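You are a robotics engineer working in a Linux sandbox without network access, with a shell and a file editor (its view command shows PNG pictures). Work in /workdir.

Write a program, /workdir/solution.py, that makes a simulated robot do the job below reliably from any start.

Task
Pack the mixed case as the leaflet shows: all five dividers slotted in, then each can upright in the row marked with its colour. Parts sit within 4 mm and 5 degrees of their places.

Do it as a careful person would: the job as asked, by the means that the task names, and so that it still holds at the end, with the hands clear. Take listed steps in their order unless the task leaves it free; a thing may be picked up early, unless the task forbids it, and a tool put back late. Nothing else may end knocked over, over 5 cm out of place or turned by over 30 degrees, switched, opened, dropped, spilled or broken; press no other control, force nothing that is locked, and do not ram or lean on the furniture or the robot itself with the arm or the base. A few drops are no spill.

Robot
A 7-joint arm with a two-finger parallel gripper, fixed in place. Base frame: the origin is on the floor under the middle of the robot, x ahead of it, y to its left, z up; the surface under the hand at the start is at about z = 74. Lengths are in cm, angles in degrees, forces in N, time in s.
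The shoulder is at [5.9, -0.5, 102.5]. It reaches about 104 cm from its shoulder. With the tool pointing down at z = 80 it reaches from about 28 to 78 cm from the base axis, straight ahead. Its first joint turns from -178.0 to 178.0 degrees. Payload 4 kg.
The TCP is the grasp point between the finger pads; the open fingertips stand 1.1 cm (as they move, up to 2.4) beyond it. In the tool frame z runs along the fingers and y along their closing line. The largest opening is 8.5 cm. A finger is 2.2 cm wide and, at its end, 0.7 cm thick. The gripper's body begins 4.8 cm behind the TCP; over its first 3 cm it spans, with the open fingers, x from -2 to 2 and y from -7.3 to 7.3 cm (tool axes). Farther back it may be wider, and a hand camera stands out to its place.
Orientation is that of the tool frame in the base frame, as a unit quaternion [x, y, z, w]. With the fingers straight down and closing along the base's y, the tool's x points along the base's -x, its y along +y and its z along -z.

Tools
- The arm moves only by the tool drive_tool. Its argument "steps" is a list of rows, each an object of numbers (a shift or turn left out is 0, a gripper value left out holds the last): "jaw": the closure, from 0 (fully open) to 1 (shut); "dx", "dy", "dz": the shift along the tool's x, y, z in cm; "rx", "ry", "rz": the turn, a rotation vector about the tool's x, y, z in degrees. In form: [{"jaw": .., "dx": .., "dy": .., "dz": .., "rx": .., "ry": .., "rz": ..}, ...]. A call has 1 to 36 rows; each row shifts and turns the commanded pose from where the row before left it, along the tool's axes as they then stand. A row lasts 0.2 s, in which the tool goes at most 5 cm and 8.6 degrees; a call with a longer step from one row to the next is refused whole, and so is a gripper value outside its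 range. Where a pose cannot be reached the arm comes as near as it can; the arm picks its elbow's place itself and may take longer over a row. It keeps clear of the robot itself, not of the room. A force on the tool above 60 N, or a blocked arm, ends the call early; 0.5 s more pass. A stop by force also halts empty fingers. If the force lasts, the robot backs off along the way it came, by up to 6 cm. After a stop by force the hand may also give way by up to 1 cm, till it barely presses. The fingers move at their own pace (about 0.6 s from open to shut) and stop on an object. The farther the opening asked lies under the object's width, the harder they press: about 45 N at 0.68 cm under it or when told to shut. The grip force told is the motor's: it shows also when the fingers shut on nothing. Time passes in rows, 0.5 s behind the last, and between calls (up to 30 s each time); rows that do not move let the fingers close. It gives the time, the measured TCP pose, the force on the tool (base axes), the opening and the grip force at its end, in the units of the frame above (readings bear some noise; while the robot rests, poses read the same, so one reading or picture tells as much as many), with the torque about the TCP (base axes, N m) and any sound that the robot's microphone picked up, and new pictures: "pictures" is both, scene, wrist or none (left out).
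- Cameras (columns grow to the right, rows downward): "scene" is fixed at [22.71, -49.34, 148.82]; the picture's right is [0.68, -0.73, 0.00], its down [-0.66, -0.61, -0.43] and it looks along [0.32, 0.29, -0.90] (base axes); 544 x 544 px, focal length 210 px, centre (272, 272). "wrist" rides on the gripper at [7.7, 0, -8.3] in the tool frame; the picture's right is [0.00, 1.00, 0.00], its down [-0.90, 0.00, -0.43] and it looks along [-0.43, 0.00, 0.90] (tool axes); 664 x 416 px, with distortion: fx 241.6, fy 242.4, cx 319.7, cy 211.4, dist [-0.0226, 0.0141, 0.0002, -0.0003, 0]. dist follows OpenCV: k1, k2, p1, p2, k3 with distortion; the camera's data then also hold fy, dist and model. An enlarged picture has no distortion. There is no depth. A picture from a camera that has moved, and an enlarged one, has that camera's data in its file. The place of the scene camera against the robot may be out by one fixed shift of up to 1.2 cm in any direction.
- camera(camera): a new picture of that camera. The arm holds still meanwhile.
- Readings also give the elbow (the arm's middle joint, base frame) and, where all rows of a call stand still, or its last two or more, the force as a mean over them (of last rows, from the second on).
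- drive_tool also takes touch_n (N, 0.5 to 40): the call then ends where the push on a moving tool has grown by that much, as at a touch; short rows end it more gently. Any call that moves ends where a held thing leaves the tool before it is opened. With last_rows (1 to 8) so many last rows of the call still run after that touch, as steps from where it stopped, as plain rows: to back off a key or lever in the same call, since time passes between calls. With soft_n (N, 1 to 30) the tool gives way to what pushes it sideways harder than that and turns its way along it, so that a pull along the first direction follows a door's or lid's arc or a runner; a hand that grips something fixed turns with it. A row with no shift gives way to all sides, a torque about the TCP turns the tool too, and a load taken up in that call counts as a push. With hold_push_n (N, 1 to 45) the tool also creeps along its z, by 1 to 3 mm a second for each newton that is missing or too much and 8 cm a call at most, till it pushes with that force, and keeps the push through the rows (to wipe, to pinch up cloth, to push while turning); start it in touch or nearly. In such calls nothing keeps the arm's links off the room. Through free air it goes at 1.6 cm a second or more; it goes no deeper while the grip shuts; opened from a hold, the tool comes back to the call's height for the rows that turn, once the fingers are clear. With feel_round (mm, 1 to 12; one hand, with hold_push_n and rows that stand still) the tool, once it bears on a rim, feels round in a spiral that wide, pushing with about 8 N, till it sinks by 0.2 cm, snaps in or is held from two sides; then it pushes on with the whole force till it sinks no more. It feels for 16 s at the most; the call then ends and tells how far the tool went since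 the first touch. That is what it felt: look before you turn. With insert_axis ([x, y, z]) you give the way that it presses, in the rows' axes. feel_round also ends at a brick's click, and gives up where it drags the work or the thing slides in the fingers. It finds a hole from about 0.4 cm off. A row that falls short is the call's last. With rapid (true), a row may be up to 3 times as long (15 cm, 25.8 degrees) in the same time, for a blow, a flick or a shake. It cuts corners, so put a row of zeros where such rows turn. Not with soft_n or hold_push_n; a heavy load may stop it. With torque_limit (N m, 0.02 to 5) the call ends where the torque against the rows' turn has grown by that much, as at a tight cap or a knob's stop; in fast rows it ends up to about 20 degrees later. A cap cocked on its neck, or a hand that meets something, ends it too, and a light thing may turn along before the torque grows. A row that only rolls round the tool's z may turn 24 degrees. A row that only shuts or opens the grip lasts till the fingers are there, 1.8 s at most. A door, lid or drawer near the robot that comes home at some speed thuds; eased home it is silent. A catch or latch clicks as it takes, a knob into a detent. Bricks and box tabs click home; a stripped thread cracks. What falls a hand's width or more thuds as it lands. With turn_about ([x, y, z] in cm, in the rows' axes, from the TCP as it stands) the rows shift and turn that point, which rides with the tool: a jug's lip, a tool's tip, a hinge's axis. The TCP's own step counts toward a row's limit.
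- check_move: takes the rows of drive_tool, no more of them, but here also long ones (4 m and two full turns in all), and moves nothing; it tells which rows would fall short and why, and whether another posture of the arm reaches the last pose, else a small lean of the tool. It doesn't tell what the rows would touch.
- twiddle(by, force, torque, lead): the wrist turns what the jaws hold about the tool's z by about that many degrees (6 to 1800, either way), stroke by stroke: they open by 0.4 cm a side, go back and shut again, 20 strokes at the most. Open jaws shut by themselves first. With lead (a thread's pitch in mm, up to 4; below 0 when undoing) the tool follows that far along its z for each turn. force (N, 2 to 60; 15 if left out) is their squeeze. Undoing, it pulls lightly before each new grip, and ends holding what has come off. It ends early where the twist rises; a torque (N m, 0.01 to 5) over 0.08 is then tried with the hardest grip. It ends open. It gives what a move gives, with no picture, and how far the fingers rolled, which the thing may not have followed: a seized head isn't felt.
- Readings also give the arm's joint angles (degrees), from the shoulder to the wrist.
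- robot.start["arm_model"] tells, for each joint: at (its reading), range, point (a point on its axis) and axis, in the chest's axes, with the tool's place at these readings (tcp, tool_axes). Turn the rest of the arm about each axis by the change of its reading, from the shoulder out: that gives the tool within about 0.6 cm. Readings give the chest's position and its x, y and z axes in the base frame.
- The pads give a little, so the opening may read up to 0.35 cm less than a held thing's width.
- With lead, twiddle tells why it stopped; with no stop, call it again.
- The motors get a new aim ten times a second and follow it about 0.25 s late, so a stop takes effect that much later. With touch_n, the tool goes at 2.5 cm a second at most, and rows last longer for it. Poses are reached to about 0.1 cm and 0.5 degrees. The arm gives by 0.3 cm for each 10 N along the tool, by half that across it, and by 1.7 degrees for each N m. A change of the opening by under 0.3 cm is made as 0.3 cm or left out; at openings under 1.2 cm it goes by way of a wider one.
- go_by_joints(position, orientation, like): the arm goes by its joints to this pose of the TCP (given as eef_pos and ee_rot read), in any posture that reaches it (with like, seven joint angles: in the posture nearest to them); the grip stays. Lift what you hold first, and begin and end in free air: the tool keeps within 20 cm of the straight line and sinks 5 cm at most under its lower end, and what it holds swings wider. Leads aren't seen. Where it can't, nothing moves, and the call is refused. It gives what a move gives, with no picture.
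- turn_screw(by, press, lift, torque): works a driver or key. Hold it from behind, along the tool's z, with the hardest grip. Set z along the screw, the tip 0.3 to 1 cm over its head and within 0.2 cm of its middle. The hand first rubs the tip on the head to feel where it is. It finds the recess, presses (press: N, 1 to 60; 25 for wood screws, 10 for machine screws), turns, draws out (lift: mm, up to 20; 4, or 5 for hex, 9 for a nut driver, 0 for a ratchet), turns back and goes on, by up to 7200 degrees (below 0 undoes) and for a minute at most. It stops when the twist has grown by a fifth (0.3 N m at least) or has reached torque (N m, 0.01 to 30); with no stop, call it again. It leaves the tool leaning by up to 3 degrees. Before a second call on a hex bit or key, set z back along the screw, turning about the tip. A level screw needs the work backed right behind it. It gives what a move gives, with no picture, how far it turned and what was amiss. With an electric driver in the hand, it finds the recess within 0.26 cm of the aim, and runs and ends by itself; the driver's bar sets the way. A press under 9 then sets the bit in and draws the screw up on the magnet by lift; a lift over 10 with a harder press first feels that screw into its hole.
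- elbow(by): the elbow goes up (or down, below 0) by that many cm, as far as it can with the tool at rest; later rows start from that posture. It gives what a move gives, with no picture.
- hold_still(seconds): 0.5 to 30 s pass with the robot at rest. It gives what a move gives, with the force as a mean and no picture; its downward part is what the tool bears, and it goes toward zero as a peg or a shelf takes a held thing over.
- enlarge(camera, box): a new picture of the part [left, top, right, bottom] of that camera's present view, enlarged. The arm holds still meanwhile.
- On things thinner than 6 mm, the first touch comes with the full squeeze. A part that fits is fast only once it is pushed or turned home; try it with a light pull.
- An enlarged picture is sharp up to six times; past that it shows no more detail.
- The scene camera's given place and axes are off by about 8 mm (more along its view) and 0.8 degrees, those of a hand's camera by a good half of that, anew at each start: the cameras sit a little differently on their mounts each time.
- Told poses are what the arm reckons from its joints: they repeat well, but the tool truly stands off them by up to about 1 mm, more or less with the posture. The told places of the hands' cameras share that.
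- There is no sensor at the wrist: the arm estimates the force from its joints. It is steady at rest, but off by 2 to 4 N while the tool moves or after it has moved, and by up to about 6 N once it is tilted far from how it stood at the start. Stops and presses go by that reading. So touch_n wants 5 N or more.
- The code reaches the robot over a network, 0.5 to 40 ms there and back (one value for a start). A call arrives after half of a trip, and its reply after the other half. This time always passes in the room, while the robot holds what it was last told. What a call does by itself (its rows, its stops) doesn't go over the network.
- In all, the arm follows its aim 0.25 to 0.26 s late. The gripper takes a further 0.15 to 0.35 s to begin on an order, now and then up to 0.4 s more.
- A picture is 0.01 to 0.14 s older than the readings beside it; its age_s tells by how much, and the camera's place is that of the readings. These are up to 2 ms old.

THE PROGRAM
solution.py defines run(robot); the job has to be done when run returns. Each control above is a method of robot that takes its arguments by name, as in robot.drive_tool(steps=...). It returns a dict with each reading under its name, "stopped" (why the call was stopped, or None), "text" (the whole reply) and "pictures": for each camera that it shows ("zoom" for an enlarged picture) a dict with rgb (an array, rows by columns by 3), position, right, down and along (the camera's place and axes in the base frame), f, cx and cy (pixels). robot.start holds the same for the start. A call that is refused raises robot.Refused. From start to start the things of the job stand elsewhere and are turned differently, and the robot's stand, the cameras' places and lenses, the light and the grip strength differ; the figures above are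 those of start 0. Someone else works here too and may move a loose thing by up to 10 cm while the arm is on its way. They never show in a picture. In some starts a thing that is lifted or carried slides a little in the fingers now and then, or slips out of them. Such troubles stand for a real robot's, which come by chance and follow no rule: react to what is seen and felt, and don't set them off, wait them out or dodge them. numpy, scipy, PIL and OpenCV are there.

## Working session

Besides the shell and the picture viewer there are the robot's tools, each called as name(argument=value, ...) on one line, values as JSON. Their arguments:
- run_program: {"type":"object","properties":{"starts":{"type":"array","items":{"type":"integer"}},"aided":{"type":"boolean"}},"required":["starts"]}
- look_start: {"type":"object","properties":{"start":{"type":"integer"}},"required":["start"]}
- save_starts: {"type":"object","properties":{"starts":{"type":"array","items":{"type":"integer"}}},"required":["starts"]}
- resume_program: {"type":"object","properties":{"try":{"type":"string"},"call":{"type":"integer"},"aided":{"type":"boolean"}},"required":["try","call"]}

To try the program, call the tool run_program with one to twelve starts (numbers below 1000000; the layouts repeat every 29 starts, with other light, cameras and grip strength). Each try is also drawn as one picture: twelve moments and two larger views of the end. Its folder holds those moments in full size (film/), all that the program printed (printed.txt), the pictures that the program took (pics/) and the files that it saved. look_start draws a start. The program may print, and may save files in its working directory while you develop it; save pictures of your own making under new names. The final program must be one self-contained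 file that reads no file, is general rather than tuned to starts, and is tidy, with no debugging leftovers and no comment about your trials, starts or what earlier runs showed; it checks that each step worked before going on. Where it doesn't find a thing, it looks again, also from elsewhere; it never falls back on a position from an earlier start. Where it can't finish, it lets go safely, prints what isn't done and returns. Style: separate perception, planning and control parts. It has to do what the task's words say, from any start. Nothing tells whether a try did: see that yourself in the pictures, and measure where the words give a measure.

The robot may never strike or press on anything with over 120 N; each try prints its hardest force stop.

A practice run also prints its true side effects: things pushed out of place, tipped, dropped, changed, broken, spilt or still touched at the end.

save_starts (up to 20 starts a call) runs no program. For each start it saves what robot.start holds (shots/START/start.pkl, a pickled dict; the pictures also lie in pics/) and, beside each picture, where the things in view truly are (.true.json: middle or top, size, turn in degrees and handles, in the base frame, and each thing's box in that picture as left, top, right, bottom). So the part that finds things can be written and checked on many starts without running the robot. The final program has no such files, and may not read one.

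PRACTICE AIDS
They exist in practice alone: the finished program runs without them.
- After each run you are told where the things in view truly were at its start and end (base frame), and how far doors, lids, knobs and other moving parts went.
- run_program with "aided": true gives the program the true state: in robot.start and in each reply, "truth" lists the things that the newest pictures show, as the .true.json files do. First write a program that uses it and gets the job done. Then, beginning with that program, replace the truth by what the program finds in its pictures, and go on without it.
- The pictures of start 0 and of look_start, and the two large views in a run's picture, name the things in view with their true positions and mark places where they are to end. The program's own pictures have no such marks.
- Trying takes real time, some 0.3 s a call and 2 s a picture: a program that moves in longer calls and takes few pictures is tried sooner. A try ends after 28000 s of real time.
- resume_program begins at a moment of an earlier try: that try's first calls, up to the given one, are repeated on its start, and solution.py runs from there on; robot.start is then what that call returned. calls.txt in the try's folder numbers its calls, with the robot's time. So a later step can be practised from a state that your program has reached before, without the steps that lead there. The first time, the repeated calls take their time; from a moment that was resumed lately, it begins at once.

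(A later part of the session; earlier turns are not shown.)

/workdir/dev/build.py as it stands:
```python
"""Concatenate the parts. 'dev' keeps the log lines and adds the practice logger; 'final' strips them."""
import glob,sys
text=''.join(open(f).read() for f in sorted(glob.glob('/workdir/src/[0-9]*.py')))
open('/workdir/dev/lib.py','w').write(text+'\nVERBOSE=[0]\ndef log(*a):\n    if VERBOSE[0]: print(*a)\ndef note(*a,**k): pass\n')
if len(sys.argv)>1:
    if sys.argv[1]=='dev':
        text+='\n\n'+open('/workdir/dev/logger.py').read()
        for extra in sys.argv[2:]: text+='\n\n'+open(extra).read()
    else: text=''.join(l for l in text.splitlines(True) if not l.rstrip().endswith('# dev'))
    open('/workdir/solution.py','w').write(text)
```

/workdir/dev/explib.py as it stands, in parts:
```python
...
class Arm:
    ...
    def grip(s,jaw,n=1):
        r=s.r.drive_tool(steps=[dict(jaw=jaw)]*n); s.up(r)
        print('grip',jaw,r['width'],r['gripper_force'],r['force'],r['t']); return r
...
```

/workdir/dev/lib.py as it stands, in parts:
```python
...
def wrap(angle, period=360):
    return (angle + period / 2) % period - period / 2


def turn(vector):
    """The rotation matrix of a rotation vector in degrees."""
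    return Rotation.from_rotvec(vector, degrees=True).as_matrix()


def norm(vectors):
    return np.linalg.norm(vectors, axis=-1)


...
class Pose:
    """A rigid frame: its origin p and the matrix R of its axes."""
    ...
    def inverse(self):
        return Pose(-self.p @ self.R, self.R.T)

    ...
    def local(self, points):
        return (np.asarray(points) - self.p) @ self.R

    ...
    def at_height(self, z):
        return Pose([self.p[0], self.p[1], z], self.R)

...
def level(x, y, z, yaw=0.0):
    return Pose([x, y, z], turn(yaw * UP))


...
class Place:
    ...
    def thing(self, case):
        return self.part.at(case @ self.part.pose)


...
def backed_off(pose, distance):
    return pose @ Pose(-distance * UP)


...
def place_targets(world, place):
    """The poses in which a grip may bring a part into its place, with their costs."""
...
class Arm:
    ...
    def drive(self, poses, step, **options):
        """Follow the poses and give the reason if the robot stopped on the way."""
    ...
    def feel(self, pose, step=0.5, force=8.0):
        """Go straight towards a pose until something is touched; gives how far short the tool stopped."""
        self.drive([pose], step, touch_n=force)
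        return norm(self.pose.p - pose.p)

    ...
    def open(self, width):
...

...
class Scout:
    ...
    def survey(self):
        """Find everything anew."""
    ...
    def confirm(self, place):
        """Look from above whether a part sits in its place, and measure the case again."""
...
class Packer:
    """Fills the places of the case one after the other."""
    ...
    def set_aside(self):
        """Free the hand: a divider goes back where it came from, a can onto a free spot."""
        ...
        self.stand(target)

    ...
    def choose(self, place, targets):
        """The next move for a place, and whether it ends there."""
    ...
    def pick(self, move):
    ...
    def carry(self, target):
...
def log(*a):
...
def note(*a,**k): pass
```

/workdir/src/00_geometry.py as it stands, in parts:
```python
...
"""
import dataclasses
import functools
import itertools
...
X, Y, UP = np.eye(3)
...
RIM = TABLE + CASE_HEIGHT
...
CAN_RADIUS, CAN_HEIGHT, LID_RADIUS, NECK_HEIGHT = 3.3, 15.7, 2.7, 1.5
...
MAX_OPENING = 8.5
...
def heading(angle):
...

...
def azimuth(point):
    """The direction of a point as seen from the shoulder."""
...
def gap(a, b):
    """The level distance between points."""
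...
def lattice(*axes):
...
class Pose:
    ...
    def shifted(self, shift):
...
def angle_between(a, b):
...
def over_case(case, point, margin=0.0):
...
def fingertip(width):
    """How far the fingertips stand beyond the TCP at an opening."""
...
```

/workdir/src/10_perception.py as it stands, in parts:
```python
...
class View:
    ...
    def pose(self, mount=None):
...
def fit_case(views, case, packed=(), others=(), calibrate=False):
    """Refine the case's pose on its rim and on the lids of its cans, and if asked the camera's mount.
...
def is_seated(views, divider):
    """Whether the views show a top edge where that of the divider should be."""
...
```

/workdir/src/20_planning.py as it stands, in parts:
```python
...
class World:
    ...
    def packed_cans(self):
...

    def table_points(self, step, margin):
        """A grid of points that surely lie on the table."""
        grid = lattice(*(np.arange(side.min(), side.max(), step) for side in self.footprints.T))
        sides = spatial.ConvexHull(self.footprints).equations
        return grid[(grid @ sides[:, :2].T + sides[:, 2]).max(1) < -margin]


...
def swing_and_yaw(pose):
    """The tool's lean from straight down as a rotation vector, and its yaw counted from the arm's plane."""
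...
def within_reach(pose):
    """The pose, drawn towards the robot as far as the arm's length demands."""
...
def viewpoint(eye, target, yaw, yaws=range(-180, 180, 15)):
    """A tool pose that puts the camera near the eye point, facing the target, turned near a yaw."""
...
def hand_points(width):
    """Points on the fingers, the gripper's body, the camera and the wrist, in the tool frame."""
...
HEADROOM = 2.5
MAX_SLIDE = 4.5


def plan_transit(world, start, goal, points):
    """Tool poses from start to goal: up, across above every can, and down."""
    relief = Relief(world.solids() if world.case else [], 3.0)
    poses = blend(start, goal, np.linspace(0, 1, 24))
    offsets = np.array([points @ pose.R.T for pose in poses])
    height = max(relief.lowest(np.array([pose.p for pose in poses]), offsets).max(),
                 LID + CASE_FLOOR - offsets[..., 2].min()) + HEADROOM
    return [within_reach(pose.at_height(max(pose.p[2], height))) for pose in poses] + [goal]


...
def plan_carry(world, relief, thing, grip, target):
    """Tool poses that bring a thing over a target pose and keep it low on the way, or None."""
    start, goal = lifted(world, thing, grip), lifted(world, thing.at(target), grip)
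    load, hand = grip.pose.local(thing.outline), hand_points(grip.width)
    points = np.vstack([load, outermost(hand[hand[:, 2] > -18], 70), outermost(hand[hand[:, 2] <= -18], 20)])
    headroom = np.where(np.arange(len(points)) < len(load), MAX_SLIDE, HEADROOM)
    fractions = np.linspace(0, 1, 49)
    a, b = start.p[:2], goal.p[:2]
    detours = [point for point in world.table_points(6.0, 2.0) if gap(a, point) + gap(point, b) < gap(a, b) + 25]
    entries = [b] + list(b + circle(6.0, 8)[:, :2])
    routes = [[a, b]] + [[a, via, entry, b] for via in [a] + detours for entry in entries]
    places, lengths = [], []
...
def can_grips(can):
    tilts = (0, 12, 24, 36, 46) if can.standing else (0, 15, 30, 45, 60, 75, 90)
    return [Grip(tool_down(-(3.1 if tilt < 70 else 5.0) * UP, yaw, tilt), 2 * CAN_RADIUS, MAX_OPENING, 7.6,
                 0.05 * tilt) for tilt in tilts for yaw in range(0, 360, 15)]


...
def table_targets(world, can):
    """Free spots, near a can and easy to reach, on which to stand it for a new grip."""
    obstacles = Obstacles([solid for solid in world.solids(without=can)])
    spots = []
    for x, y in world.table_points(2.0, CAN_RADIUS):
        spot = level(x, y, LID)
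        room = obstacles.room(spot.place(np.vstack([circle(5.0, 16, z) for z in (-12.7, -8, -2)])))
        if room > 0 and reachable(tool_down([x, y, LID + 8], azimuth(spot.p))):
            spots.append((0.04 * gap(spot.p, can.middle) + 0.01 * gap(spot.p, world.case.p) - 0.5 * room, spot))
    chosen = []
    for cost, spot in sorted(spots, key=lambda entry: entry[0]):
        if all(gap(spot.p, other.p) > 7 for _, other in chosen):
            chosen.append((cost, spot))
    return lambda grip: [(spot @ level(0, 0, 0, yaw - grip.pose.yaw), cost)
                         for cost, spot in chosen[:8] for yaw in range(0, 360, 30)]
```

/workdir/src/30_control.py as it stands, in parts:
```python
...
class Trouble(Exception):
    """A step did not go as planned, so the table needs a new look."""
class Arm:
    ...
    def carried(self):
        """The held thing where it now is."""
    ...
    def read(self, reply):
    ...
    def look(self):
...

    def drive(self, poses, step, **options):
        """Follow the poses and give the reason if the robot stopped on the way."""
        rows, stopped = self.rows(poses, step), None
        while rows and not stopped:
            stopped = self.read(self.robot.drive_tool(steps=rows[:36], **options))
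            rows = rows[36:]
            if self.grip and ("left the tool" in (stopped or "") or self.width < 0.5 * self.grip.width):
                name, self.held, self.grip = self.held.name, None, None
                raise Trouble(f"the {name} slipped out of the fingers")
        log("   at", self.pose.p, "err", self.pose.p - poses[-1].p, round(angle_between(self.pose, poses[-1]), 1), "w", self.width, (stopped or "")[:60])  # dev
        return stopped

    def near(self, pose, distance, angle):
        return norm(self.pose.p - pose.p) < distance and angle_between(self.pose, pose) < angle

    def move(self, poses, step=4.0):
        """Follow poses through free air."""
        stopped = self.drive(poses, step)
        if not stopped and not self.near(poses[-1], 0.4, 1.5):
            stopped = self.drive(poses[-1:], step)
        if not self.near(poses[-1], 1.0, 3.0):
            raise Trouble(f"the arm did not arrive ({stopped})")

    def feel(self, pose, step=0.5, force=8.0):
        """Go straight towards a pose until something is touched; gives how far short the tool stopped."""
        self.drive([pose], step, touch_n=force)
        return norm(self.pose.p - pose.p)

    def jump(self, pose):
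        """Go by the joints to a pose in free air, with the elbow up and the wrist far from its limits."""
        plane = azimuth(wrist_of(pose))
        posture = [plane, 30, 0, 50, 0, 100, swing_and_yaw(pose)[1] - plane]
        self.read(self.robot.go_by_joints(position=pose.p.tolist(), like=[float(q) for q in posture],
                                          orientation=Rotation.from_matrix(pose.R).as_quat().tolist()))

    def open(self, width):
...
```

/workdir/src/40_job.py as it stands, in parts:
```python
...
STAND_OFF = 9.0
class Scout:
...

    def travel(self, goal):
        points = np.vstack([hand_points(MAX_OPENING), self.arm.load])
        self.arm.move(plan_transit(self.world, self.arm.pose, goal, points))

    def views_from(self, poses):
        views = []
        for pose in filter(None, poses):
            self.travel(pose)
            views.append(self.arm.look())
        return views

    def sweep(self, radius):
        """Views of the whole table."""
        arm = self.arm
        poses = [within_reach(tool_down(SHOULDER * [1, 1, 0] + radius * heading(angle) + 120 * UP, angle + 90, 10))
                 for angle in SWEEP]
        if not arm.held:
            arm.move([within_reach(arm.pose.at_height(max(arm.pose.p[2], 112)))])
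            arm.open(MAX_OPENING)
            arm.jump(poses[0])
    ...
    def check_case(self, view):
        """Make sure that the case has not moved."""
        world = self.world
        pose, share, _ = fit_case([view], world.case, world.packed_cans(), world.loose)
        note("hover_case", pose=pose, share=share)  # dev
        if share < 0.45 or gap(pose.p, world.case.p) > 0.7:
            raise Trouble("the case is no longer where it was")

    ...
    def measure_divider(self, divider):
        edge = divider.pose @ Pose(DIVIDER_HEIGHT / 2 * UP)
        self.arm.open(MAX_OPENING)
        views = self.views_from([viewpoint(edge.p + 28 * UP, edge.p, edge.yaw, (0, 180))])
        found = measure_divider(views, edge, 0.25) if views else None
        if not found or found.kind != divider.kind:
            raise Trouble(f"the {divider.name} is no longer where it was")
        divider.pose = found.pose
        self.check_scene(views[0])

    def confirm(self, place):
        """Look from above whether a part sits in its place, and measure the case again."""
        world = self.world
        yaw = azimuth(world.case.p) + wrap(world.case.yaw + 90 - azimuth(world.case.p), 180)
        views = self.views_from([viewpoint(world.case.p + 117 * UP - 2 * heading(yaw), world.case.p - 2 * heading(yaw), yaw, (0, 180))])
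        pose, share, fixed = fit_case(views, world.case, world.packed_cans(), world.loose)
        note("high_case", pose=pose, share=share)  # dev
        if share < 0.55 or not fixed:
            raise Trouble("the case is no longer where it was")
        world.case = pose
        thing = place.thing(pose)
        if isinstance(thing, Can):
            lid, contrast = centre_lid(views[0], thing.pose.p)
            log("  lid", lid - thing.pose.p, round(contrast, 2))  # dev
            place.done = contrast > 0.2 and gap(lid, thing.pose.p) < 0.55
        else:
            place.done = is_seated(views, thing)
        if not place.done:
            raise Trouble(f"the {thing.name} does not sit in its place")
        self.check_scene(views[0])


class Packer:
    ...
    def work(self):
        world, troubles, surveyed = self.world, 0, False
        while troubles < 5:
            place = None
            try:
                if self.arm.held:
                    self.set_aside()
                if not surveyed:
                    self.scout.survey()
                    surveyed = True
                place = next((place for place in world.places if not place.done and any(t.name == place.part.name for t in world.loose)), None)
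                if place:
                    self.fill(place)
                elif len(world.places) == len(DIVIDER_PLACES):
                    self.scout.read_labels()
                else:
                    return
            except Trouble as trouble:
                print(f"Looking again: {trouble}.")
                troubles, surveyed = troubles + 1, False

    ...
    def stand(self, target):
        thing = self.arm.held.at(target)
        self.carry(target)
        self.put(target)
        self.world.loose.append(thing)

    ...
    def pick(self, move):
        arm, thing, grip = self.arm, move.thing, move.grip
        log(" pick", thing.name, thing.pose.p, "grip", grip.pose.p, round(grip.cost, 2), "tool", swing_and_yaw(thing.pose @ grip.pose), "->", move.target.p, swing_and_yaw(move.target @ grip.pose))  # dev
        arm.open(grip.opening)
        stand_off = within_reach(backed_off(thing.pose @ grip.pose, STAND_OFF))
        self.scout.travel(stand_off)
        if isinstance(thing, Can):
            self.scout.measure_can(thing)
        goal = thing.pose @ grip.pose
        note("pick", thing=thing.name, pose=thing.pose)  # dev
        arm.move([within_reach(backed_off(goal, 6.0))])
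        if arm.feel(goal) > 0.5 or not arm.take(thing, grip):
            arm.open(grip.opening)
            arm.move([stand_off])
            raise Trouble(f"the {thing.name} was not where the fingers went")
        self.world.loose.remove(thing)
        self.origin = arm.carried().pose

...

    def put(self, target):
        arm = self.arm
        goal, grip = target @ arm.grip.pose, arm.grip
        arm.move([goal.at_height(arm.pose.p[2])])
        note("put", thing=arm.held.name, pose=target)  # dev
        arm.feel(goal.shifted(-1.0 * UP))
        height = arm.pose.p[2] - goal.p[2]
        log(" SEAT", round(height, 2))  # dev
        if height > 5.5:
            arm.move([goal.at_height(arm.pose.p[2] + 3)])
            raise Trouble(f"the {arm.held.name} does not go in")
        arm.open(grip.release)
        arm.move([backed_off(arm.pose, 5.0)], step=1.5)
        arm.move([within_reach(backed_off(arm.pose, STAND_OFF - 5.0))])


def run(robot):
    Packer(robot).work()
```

```bash
cd /workdir; grep -hE 'EXP|SEAT|Error|Trouble' runs/013_start{2,6}/log.txt | cut -c1-200
```

```text
 39 EXP 0.15 0 0 h 0.0 case moved [0.1 0.  0. ] 0.0 div [0.16 0.   0.  ] 0 [0.39, 0.04, 0.18] grip [0.03 0.   2.98]
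 44 EXP -0.15 0 0 h -0.03 case moved [-0.1 -0.   0. ] 0.0 div [-0.14 -0.1   0.  ] 0 [0.43, 0.22, 0.04] grip [0.03 0.   2.98]
 49 EXP 0.25 0 0 h 4.94 case moved [ 0.4  -0.09  0.  ] 0.0 div [ 0.36 -0.09  5.  ] 9 [0.26, -0.24, 0.24] grip [0.03 0.   2.98]
 54  SEAT 0.72
 71 EXP -0.25 0 0 h 4.99 case moved [-0.4  -0.01  0.  ] 0.0 div [-0.34 -0.01  5.  ] 8 [0.33, 0.04, 0.11] grip [0.03 0.   3.02]
 76  SEAT 0.62
 93 EXP 0.35 0 0 h 4.59 case moved [ 0.4  -0.09  0.  ] 0.0 div [0.46 0.01 4.7 ] 11 [0.78, 0.06, 0.19] grip [0.01 0.   2.93]
 98  SEAT -0.09
115 EXP -0.35 0 0 h 4.72 case moved [-0.5  -0.01  0.  ] 0.0 div [-0.54 -0.11  4.7 ] 10 [0.25, -0.13, 0.32] grip [-0.08  0.    2.97]
120  SEAT 1.95
137 EXP 0.5 0 0 h 4.67 case moved [ 0.5  -0.09  0.  ] 0.0 div [ 0.56 -0.09  4.7 ] 11 [0.34, -0.22, 0.27] grip [-0.01  0.    2.93]
142  SEAT -0.03
159 EXP -0.5 0 0 h 3.62 case moved [0. 0. 0.] 0.0 div [-0.65  0.09  3.7 ] 16 [0.37, -0.03, -0.04] grip [-0.03  0.    2.81]
164  SEAT -0.06
181 EXP 0 0.3 0 h 0.01 case moved [-0.1  0.1  0. ] 0.0 div [-0.15  0.1   0.  ] 0 [0.12, 0.1, 0.14] grip [-0.06  0.    2.94]
186 EXP 0 -0.4 0 h 6.89 case moved [ 0.  -0.1  0. ] 0.0 div [ 0.06 -0.3   6.9 ] 3 [0.32, -0.16, 0.04] grip [-0.06  0.    2.94]
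191  SEAT 0.02
208 EXP 0 0.5 0 h 7.2 case moved [0. 0. 0.] 0.0 div [0.05 0.5  7.2 ] 0 [-0.03, -0.06, 0.25] grip [-0.07  0.    2.97]
213  SEAT 0.02
235 EXP 0 0 1 h -0.01 case moved [0.2 0.  0. ] 0.0 div [0.26 0.   0.  ] 0 [0.01, 0.17, 0.28] grip [0.02 0.   3.  ]
245 EXP 0.3 0 1 h 0.0 case moved [ 0.4  -0.09  0.  ] 1.0 div [ 0.56 -0.09  0.  ] 0 [0.29, 0.05, 0.19] grip [0.02 0.   3.  ]
255 EXP -0.3 0 1 h 5.22 case moved [-0.5  -0.11  0.  ] 0.0 div [-0.34 -0.01  5.2 ] 7 [-0.18, 0.09, 0.15] grip [0.02 0.   3.  ]
260  SEAT -0.02
282 EXP 0.5 0 1 h -0.02 case moved [0.6  0.01 0.  ] 0.0 div [0.66 0.01 0.  ] 0 [0.4, -0.08, 0.12] grip [0.08 0.   2.9 ]
292 EXP -0.5 0 1 h 3.57 case moved [0. 0. 0.] 0.0 div [-0.55  0.09  3.6 ] 16 [0.23, -0.12, 0.21] grip [0.08 0.   2.9 ]
297  SEAT -0.07
 39 EXP 0.15 0 0 h 0.0 case moved [0.1 0.  0. ] 0.0 div [ 0.14 -0.1   0.  ] 0 [0.21, 0.04, 0.04] grip [-0.01  0.    2.96]
 44 EXP -0.15 0 0 h 0.02 case moved [-0.1 -0.   0. ] 0.0 div [-0.16 -0.01  0.  ] 0 [-0.04, 0.1, 0.05] grip [-0.01  0.    2.96]
 49 EXP 0.25 0 0 h 0.01 case moved [ 0.3  -0.09  0.  ] 0.0 div [ 0.34 -0.09  0.  ] 0 [-0.06, 0.03, -0.12] grip [-0.01  0.    2.96]
 54 EXP -0.25 0 0 h -0.01 case moved [-0.4  -0.12  0.  ] 0.0 div [-0.36 -0.12  0.  ] 0 [0.29, -0.1, 0.08] grip [-0.01  0.    2.96]
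 59 EXP 0.35 0 0 h 4.5 case moved [0.6  0.02 0.  ] 0.0 div [0.54 0.02 4.5 ] 5 [-0.11, 0.16, -0.08] grip [-0.01  0.    2.96]
 64  SEAT 0.38
 81 EXP -0.35 0 0 h -0.02 case moved [-0.3  -0.11  0.  ] -1.0000000000000142 div [-0.36 -0.12  0.  ] 0 [0.0, -0.17, -0.21] grip [0.05 0.   2.99]
 86 EXP 0.5 0 0 h -0.02 case moved [ 0.4  -0.08  0.  ] 0.0 div [ 0.44 -0.09  0.  ] 0 [-0.24, -0.11, -0.06] grip [0.05 0.   2.99]
 91 EXP -0.5 0 0 h 3.54 case moved [-0.3  -0.01  0.  ] 0.0 div [-0.76 -0.03  3.6 ] 16 [-0.16, 0.15, 0.03] grip [0.05 0.   2.99]
 96  SEAT 2.23
113 EXP 0 0.3 0 h 0.01 case moved [-0.01  0.2   0.  ] 0.0 div [0.03 0.3  0.  ] 0 [0.06, -0.07, -0.13] grip [0.02 0.   2.92]
118 EXP 0 -0.4 0 h 7.22 case moved [0. 0. 0.] 0.0 div [-0.05 -0.4   7.2 ] 0 [-0.34, -0.16, -0.12] grip [0.02 0.   2.92]
123  SEAT -0.01
140 EXP 0 0.5 0 h 7.19 case moved [0. 0. 0.] 0.0 div [-0.08  0.49  7.2 ] 0 [0.01, -0.35, 0.01] grip [0.03 0.   2.99]
145  SEAT 1.95
167 EXP 0 0 1 h 3.62 case moved [ 0.3  -0.09  0.  ] 0.0 div [-0.06 -0.01  3.7 ] 16 [-0.04, 0.1, -0.08] grip [0.02 0.   3.  ]
172  SEAT 2.22
194 EXP 0.3 0 1 h 0.01 case moved [ 0.4  -0.08  0.  ] 0.0 div [0.44 0.01 0.  ] 0 [0.18, -0.09, -0.12] grip [-0.01  0.    2.87]
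204 EXP -0.3 0 1 h -0.02 case moved [-0.2  -0.01  0.  ] 0.0 div [-0.16 -0.01  0.  ] 0 [0.01, -0.18, -0.12] grip [-0.01  0.    2.87]
214 EXP 0.5 0 1 h -0.02 case moved [ 0.6  -0.08  0.  ] 0.0 div [ 0.64 -0.08  0.  ] 0 [0.05, -0.01, -0.08] grip [-0.01  0.    2.87]
224 EXP -0.5 0 1 h -0.02 case moved [-0.3  -0.01  0.  ] 0.0 div [-0.36 -0.12  0.  ] 0 [0.02, -0.04, 0.06] grip [-0.01  0.    2.87]
```

```bash
cd /workdir; cat > dev/exp_insert.py <<'EOF'
def _truth(self):
    T=self.arm.robot.camera(camera='wrist')['truth']; c=[t for t in T if t['name']=='can case'][0]
    d=min([t for t in T if t['name']==self.arm.held.name],key=lambda t:norm(t['centre']-self.arm.pose.p))
    w=self.world; return level(*c['centre'][:2],0,w.case.yaw+wrap(c['yaw']-w.case.yaw,180)),d
def _work(self):
    w,arm=self.world,self.arm
    self.scout.survey()
    TR={0:[(.4,0),(-.4,0),(.25,.2),(-.25,-.2),(.25,-.2),(0,0)],1:[(-.3,.15),(.3,-.15),(0,0)],2:[(.4,0),(-.4,0),(.25,.2),(-.25,-.2),(0,0)],3:[(.4,0),(-.4,0),(.25,.2),(.25,-.2),(0,0)],4:[(.3,.15),(.3,-.15),(-.3,.15),(0,0)]}
    for k in range(5):
      place=w.places[k]
      for along,side in TR[k]:
        if not arm.held:
            move,_=self.choose(place,place_targets(w,place)); self.pick(move); self.carry(move.target); target=move.target
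        case,d=_truth(self); w.case=level(*case.p,w.case.yaw); slot=Pose(place.thing(w.case).pose.p,target.R)
        mid=np.array(d['centre']); want=slot.place([along,side,0])
        goal=(slot@arm.grip.pose); goal=Pose(np.r_[(arm.pose.p+want-mid)[:2],goal.p[2]],goal.R)
        c=goal@arm.grip.pose.inverse(); P=arm.held.half*[1,0,-1]; T=4 if k<2 else 9
        at=lambda x,z,t: c@Pose(P+[x,0,z],turn(t*Y))@Pose(-P)@arm.grip.pose
        arm.move([at(-0.5,9.0,T)]); s=[arm.feel(at(-0.5,6.0,T))]; 
        s.append(arm.feel(at(0.35-0.024*T,6.0,T)))
        arm.drive([at(0.35-0.024*T*f,6.0,T*f) for f in (.75,.5,.25,0)]+[at(0.3,5,0),at(0.2,3,0),at(0.2,-1,0)],0.4,touch_n=8)
        h=arm.pose.p[2]-goal.p[2]; tq=_LAST['ft_torque']
        c2,d2=_truth(self)
        log('EXP',k,along,side,'h',round(h,2),'case moved',slot.R.T@(c2.p-case.p),round(c2.yaw-case.yaw),'div',slot.local(d2['centre']),d2['tilt'],np.array(s))
        if (along,side)==(0,0):
            arm.open(2.0); arm.move([backed_off(arm.pose,9)]); self.scout.confirm(place); continue
        arm.move([arm.pose.at_height(goal.p[2]+12)],step=1.2)
        if h>0.3 or d2['tilt']>0: self.set_aside()
Packer.work=_work
EOF
python3 dev/build.py dev dev/exp_insert.py
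```

```text
(no output)
```

run_program(starts=[2,6], aided=true)

```text
start 2: the program ran to its end; ended at 216 s after 131 calls; force stops 0; side effects: none; picture: runs/014_start2/film.png
truly, at the start (base frame, cm): can case middle [47.4, -12.0, 77.9], turned -91.0 degrees; long divider middle [57.0, 13.1, 78.3], turned 5.0 degrees; long divider middle [57.3, 9.7, 78.3], turned 5.0 degrees; short divider middle [45.2, -33.1, 78.3], turned -1.0 degrees; short divider middle [45.1, -36.5, 78.3], turned -1.0 degrees; short divider middle [45.1, -39.9, 78.3], turned -1.0 degrees; pale ale can middle [50.9, 35.6, 81.8], turned -105.0 degrees; pale ale can middle [38.0, 35.6, 81.8], turned 60.0 degrees; pale ale can middle [69.8, 24.2, 81.8], turned -95.0 degrees; lager can middle [38.8, 23.6, 81.8], turned -39.0 degrees; lager can middle [58.8, 21.3, 81.8], turned -113.0 degrees; lager can middle [65.5, -12.3, 81.8], turned 155.0 degrees; red ale can middle [39.0, -49.0, 81.8], turned -70.0 degrees; red ale can middle [49.1, -47.4, 81.8], turned -108.0 degrees; red ale can middle [70.0, -24.2, 81.8], turned 151.0 degrees; stout can middle [38.6, -62.8, 81.8], turned 161.0 degrees
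truly, at the end (base frame, cm): can case middle [47.4, -8.7, 77.9], turned -89.0 degrees; long divider middle [57.4, 13.6, 78.3], turned 6.0 degrees; long divider middle [51.1, -9.4, 81.6], turned 89.0 degrees; short divider middle [45.2, -33.1, 78.3], turned -1.0 degrees; short divider middle [45.1, -36.5, 78.3], turned -1.0 degrees; short divider middle [45.1, -39.9, 78.3], turned -1.0 degrees; pale ale can middle [50.9, 35.6, 81.8], turned -105.0 degrees; pale ale can middle [38.0, 35.6, 81.8], turned 60.0 degrees; pale ale can middle [69.8, 24.2, 81.8], turned -95.0 degrees; lager can middle [38.8, 23.6, 81.8], turned -39.0 degrees; lager can middle [58.8, 21.3, 81.8], turned -113.0 degrees; lager can middle [65.5, -12.3, 81.8], turned 155.0 degrees; red ale can middle [39.0, -49.0, 81.8], turned -70.0 degrees; red ale can middle [49.1, -47.4, 81.8], turned -108.0 degrees; red ale can middle [70.0, -24.2, 81.8], turned 151.0 degrees; stout can middle [38.6, -62.8, 81.8], turned 161.0 degrees
back (most recent call last):
  File "solution.py", line 1500, in run
    try: _run(_Spy(robot))
         ~~~~^^^^^^^^^^^^^
  File "solution.py", line 1462, in run
    Packer(robot).work()
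    ~~~~~~~~~~~~~~~~~~^^
  File "solution.py", line 1532, in _work
    arm.open(2.0); arm.move([backed_off(arm.pose,9)]); self.scout.confirm(place); continue
                                                       ~~~~~~~~~~~~~~~~~~^^^^^^^
  File "solution.py", line 1338, in confirm
    raise Trouble(f"the {thing.name} does not sit in its place")
<run_path>.Trouble: the long divider does not sit in its place

start 6: the program ran to its end; ended at 242 s after 148 calls; force stops 0; side effects: none; picture: runs/014_start6/film.png
truly, at the start (base frame, cm): can case middle [41.8, -2.3, 77.9], turned -92.0 degrees; long divider middle [46.2, 20.9, 78.3], turned 1.0 degrees; long divider middle [46.3, 17.5, 78.3], turned 1.0 degrees; short divider middle [49.8, -25.0, 78.3], turned -2.0 degrees; short divider middle [49.7, -28.4, 78.3], turned -2.0 degrees; short divider middle [49.6, -31.8, 78.3], turned -2.0 degrees; pale ale can middle [35.2, 52.3, 81.8], turned 58.0 degrees; pale ale can middle [36.6, 40.5, 81.8], turned 89.0 degrees; pale ale can middle [58.9, 41.3, 81.8], turned 43.0 degrees; lager can middle [38.2, 29.5, 81.8], turned -107.0 degrees; lager can middle [54.1, 31.2, 81.8], turned -83.0 degrees; lager can middle [62.4, 4.3, 81.8], turned 94.0 degrees; red ale can middle [37.3, -43.1, 81.8], turned -80.0 degrees; red ale can middle [60.1, -47.4, 81.8], turned 70.0 degrees; red ale can middle [68.1, -29.9, 81.8], turned -151.0 degrees; stout can middle [37.4, -57.0, 81.8], turned 12.0 degrees
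truly, at the end (base frame, cm): can case middle [42.1, -0.2, 77.9], turned -90.0 degrees; long divider middle [46.7, 20.8, 78.3], turned 1.0 degrees; long divider middle [46.1, -0.3, 77.9], turned 88.0 degrees; short divider middle [49.8, -25.0, 78.3], turned -2.0 degrees; short divider middle [49.7, -28.4, 78.3], turned -2.0 degrees; short divider middle [49.6, -31.8, 78.3], turned -2.0 degrees; pale ale can middle [35.2, 52.3, 81.8], turned 58.0 degrees; pale ale can middle [36.6, 40.5, 81.8], turned 89.0 degrees; pale ale can middle [58.9, 41.3, 81.8], turned 43.0 degrees; lager can middle [38.2, 29.5, 81.8], turned -107.0 degrees; lager can middle [54.1, 31.2, 81.8], turned -83.0 degrees; lager can middle [62.4, 4.3, 81.8], turned 94.0 degrees; red ale can middle [37.3, -43.1, 81.8], turned -80.0 degrees; red ale can middle [60.1, -47.4, 81.8], turned 70.0 degrees; red ale can middle [68.1, -29.9, 81.8], turned -151.0 degrees; stout can middle [37.4, -57.0, 81.8], turned 12.0 degrees
back (most recent call last):
  File "solution.py", line 1500, in run
    try: _run(_Spy(robot))
         ~~~~^^^^^^^^^^^^^
  File "solution.py", line 1462, in run
    Packer(robot).work()
    ~~~~~~~~~~~~~~~~~~^^
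  File "solution.py", line 1532, in _work
    arm.open(2.0); arm.move([backed_off(arm.pose,9)]); self.scout.confirm(place); continue
                                                       ~~~~~~~~~~~~~~~~~~^^^^^^^
  File "solution.py", line 1338, in confirm
    raise Trouble(f"the {thing.name} does not sit in its place")
<run_path>.Trouble: the long divider does not sit in its place
```

```bash
cd /workdir; grep -hE 'EXP|SEAT|Error|Trouble' runs/014_start{2,6}/log.txt | cut -c1-200
```

```text
 41 EXP 0 0.4 0 h -0.0 case moved [0.6  0.01 0.  ] 0 div [0.55 0.01 0.  ] 0 [0.07 0.08]
 48 EXP 0 -0.4 0 h 0.01 case moved [-0.1 -0.   0. ] 0 div [-0.15 -0.    0.  ] 1 [0.1  0.06]
 53  SEAT 0.01
 72 EXP 0 0.25 0.2 h -0.03 case moved [0.5  0.11 0.  ] 0 div [0.55 0.21 0.  ] 0 [0.03 0.07]
 79 EXP 0 -0.25 -0.2 h 3.63 case moved [ 0.6  -0.09  0.  ] 1 div [-0.14 -0.2   3.7 ] 16 [0.09 0.05]
 84  SEAT 1.95
103 EXP 0 0.25 -0.2 h 7.04 case moved [ 1.   -0.08  0.  ] 0 div [ 0.86 -0.19  7.1 ] 1 [0.14 0.11]
108  SEAT 1.95
127 EXP 0 0 0 h 4.31 case moved [0.7  0.01 0.  ] 1 div [ 0.06 -0.1   4.3 ] 15 [0.09 0.15]
    raise Trouble(f"the {thing.name} does not sit in its place")
<run_path>.Trouble: the long divider does not sit in its place
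 41 EXP 0 0.4 0 h -0.02 case moved [ 0.7  -0.07  0.  ] 0 div [ 0.64 -0.08  0.  ] 0 [0.13 0.12]
 48 EXP 0 -0.4 0 h 5.76 case moved [ 0.31 -0.19  0.  ] 0 div [-0.06 -0.1   5.8 ] 7 [0.05 0.05]
 53  SEAT 0.85
 72 EXP 0 0.25 0.2 h 5.33 case moved [0.4  0.01 0.  ] 1 div [0.53 0.12 5.3 ] 8 [0.07 0.05]
 77  SEAT 1.05
 96 EXP 0 -0.25 -0.2 h 5.29 case moved [ 0.4  -0.08  0.  ] 0 div [ 0.04 -0.2   5.3 ] 9 [0.11 0.08]
101  SEAT 1.19
120 EXP 0 0.25 -0.2 h 3.5 case moved [ 0.3  -0.09  0.  ] 1 div [ 0.35 -0.29  3.6 ] 16 [0.18 0.25]
125  SEAT 2.41
144 EXP 0 0 0 h 0.01 case moved [0.09 0.2  0.  ] 0 div [ 0.14 -0.2   0.  ] 0 [0.04 0.05]
    raise Trouble(f"the {thing.name} does not sit in its place")
<run_path>.Trouble: the long divider does not sit in its place
```

```bash
cd /workdir; python3 - <<'EOF'
p='src/20_planning.py'; s=open(p).read()
s=s.replace("MAX_SLIDE = 4.5","MAX_SLIDE = 5.3")
s=s.replace("tilts = (0, 12, 24, 36, 46) if can.standing","tilts = (0, 12, 24, 36, 46, -12, -22) if can.standing")
s=s.replace("0.05 * tilt) for tilt in tilts","0.05 * abs(tilt)) for tilt in tilts")
s=s.replace('''    spots = []
    for x, y in world.table_points(2.0, CAN_RADIUS):''','''    spots, grid = [], world.table_points(2.0, CAN_RADIUS)
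    for x, y in np.vstack([grid] + [can.middle[:2]] * int(world.on_table(can.middle[:2], 1.0) and not can.standing)):''')
s=s.replace('''    def table_points(self, step, margin):
        """A grid of points that surely lie on the table."""
        grid = lattice(*(np.arange(side.min(), side.max(), step) for side in self.footprints.T))
        sides = spatial.ConvexHull(self.footprints).equations
        return grid[(grid @ sides[:, :2].T + sides[:, 2]).max(1) < -margin]
''','''    def on_table(self, points, margin):
        sides = spatial.ConvexHull(self.footprints).equations
        return (points @ sides[:, :2].T + sides[:, 2]).max(-1) < -margin

    def table_points(self, step, margin):
        """A grid of points that surely lie on the table."""
        grid = lattice(*(np.arange(side.min(), side.max(), step) for side in self.footprints.T))
        return grid[self.on_table(grid, margin)]
''')
open(p,'w').write(s)

p='src/30_control.py'; s=open(p).read()
a=s.index("    def drive(self"); b=s.index("    def near(self")
s=s[:a]+'''    def drive(self, poses, step, **options):
        """Follow the poses and give the reason if the robot stopped on the way."""
        rows, stopped = self.rows(poses, step), None
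        while rows and not stopped:
            stopped = self.read(self.robot.drive_tool(steps=rows[:36], **options))
            rows = rows[36:]
            log("   at", self.pose.p, "err", self.pose.p - poses[-1].p, round(angle_between(self.pose, poses[-1]), 1), "w", self.width, (stopped or "")[:60])  # dev
            if self.held:
                self.check_hold("left the tool" in (stopped or ""))
        return stopped

    def check_hold(self, alarm):
        """Notice if the held thing is gone, or if a can has slid so far that it hangs by its neck."""
        name, grip = self.held.name, self.grip
        if alarm:
            self.read(self.robot.hold_still(seconds=0.5))
            log("   alarm", self.width)  # dev
        if self.width < 0.5 * grip.width:
            self.held = self.grip = None
            raise Trouble(f"the {name} slipped out of the fingers")
        if self.width < grip.width - 0.4:
            neck = fingertip(self.width) - NECK_HEIGHT / 2
            self.grip = dataclasses.replace(grip, pose=grip.pose.at_height(neck), width=self.width)
            alarm = True
        if alarm:
            raise Trouble(f"the {name} slid in the fingers")

'''+s[b:]
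s=s.replace('''    def feel(self, pose''','''    def settle(self, pose):
        """Trim the tool's pose as finely as the arm allows."""
        for _ in range(3):
            if not self.near(pose, 0.06, 0.2):
                self.move([pose])

    def feel(self, pose''')
s=s.replace('''        self.read(self.robot.go_by_joints(position=pose.p.tolist(), like=[float(q) for q in posture],
                                          orientation=Rotation.from_matrix(pose.R).as_quat().tolist()))
''','''        with contextlib.suppress(self.robot.Refused):
            self.read(self.robot.go_by_joints(position=pose.p.tolist(), like=[float(q) for q in posture],
                                              orientation=Rotation.from_matrix(pose.R).as_quat().tolist()))
''')
open(p,'w').write(s)
p='src/00_geometry.py'; s=open(p).read()
s=s.replace("import dataclasses\n","import contextlib\nimport dataclasses\n")
open(p,'w').write(s)

p='src/40_job.py'; s=open(p).read()
s=s.replace('''    def travel(self, goal):
        points = np.vstack([hand_points(MAX_OPENING), self.arm.load])
        self.arm.move(plan_transit(self.world, self.arm.pose, goal, points))

    def views_from(self, poses):
        views = []
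        for pose in filter(None, poses):
            self.travel(pose)
            views.append(self.arm.look())
        return views
''','''    def views_from(self, poses):
        arm, views = self.arm, []
        arm.open(MAX_OPENING)
        for pose in filter(None, poses):
            if arm.drive(plan_transit(self.world, arm.pose, pose), 4.5):
                raise Trouble("the arm was stopped on its way to a viewpoint")
            views.append(arm.look())
        return views

    def opposite_views(self, target, height, yaw, offset=(0, 0, 0)):
        """Two views of a point, half a turn apart, so that errors of the camera's mount cancel."""
        stances = [(yaw, np.array(offset)), (yaw + 180, -np.array(offset))]
        stances.sort(key=lambda stance: abs(wrap(stance[0] - swing_and_yaw(self.arm.pose)[1])))
        return self.views_from([viewpoint(target + height * UP + shift, target, angle) for angle, shift in stances])
''')
s=s.replace('''        if not arm.held:
            arm.move([within_reach(arm.pose.at_height(max(arm.pose.p[2], 112)))])
            arm.open(MAX_OPENING)
            arm.jump(poses[0])
''','''        arm.drive([within_reach(arm.pose.at_height(max(arm.pose.p[2], 112)))], 4.5)
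        arm.jump(poses[0])
''')
s=s.replace('''        self.arm.open(MAX_OPENING)
        views = self.views_from([viewpoint(edge.p + 28 * UP, edge.p, edge.yaw, (0, 180))])
''','''        views = self.opposite_views(edge.p, 27, azimuth(edge.p) + 90)
''')
a=s.index("    def confirm(self, place):"); b=s.index("        thing = place.thing(pose)")
s=s[:a]+'''    def confirm(self, place):
        """Look from above whether a part sits in its place, and measure the case again."""
        world = self.world
        middle = world.case.at_height(RIM).p
        if isinstance(place.part, Divider):
            yaw = azimuth(middle) + 90
            views = self.opposite_views(middle, 32, yaw, 7 * heading(world.case.yaw + 45 + 90 * round((yaw - world.case.yaw - 45) / 90)))
        else:
            yaw = azimuth(middle) + wrap(world.case.yaw + 90 - azimuth(middle), 180)
            views = self.views_from([viewpoint(middle + 35 * UP - 2 * heading(yaw), middle - 2 * heading(yaw), yaw)])
        pose, share, fixed = fit_case(views, world.case, world.packed_cans(), world.loose)
        note("high_case", pose=pose, share=share)  # dev
        if share < 0.5 or not fixed:
            raise Trouble("the case is no longer where it was")
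        world.case = pose
'''+s[b:]
s=s.replace("place.done = is_seated(views, thing)","place.done = all([is_seated([view], thing) for view in views])")
s=s.replace("self.scout.travel(stand_off)","arm.move(plan_transit(self.world, arm.pose, stand_off))")
s=s.replace("if share < 0.45 or gap","if share < 0.35 or gap")
a=s.index("    def put(self, target):"); b=s.index("def run(robot):")
s=s[:a]+'''    def put(self, target):
        """Lower the held thing into a target pose and let go."""
        arm, thing, grip = self.arm, self.arm.held, self.arm.grip
        goal, above = target @ grip.pose, arm.pose
        if isinstance(thing, Divider) and over_case(self.world.case, target.p):
            arm.move([goal.at_height(above.p[2])])
            arm.feel(goal.shifted(8.2 * UP))
            arm.settle(goal.at_height(arm.pose.p[2]))
        else:
            arm.settle(goal.at_height(above.p[2]))
        note("put", thing=thing.name, pose=target)  # dev
        arm.feel(goal.shifted(-1.0 * UP))
        height = arm.pose.p[2] - goal.p[2]
        log(" SEAT", round(height, 2))  # dev
        if height > (3.0 if isinstance(thing, Divider) else MAX_SLIDE):
            arm.move([arm.pose.at_height(above.p[2])], step=1.2)
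            raise Trouble(f"the {thing.name} does not go in")
        arm.open(grip.release)
        arm.move([backed_off(arm.pose, 5.0)], step=1.5)
        arm.move([within_reach(backed_off(arm.pose, STAND_OFF - 5.0))])


'''+s[b:]
s=s.replace('''        self.carry(target)
        self.put(target)
        self.world.loose.append(thing)''','''        if gap(self.arm.carried().middle, thing.middle) > 0.5:
            self.carry(target)
        self.put(target)
        self.world.loose.append(thing)''')
s=s.replace("while troubles < 5:","while troubles < 8:")
open(p,'w').write(s)

p='src/20_planning.py'; s=open(p).read()
s=s.replace("def plan_transit(world, start, goal, points):","def plan_transit(world, start, goal):")
s=s.replace("offsets = np.array([points @ pose.R.T for pose in poses])\n    height = max(","offsets = np.array([hand_points(MAX_OPENING) @ pose.R.T for pose in poses])\n    height = max(")
s=s.replace("load, hand = grip.pose.local(thing.outline), hand_points(grip.width)","load, hand = grip.pose.local(thing.outline), hand_points(round(grip.width, 1))")
open(p,'w').write(s)
EOF
python3 dev/build.py dev && python3 -c "import solution"
```

```text
(no output)
```

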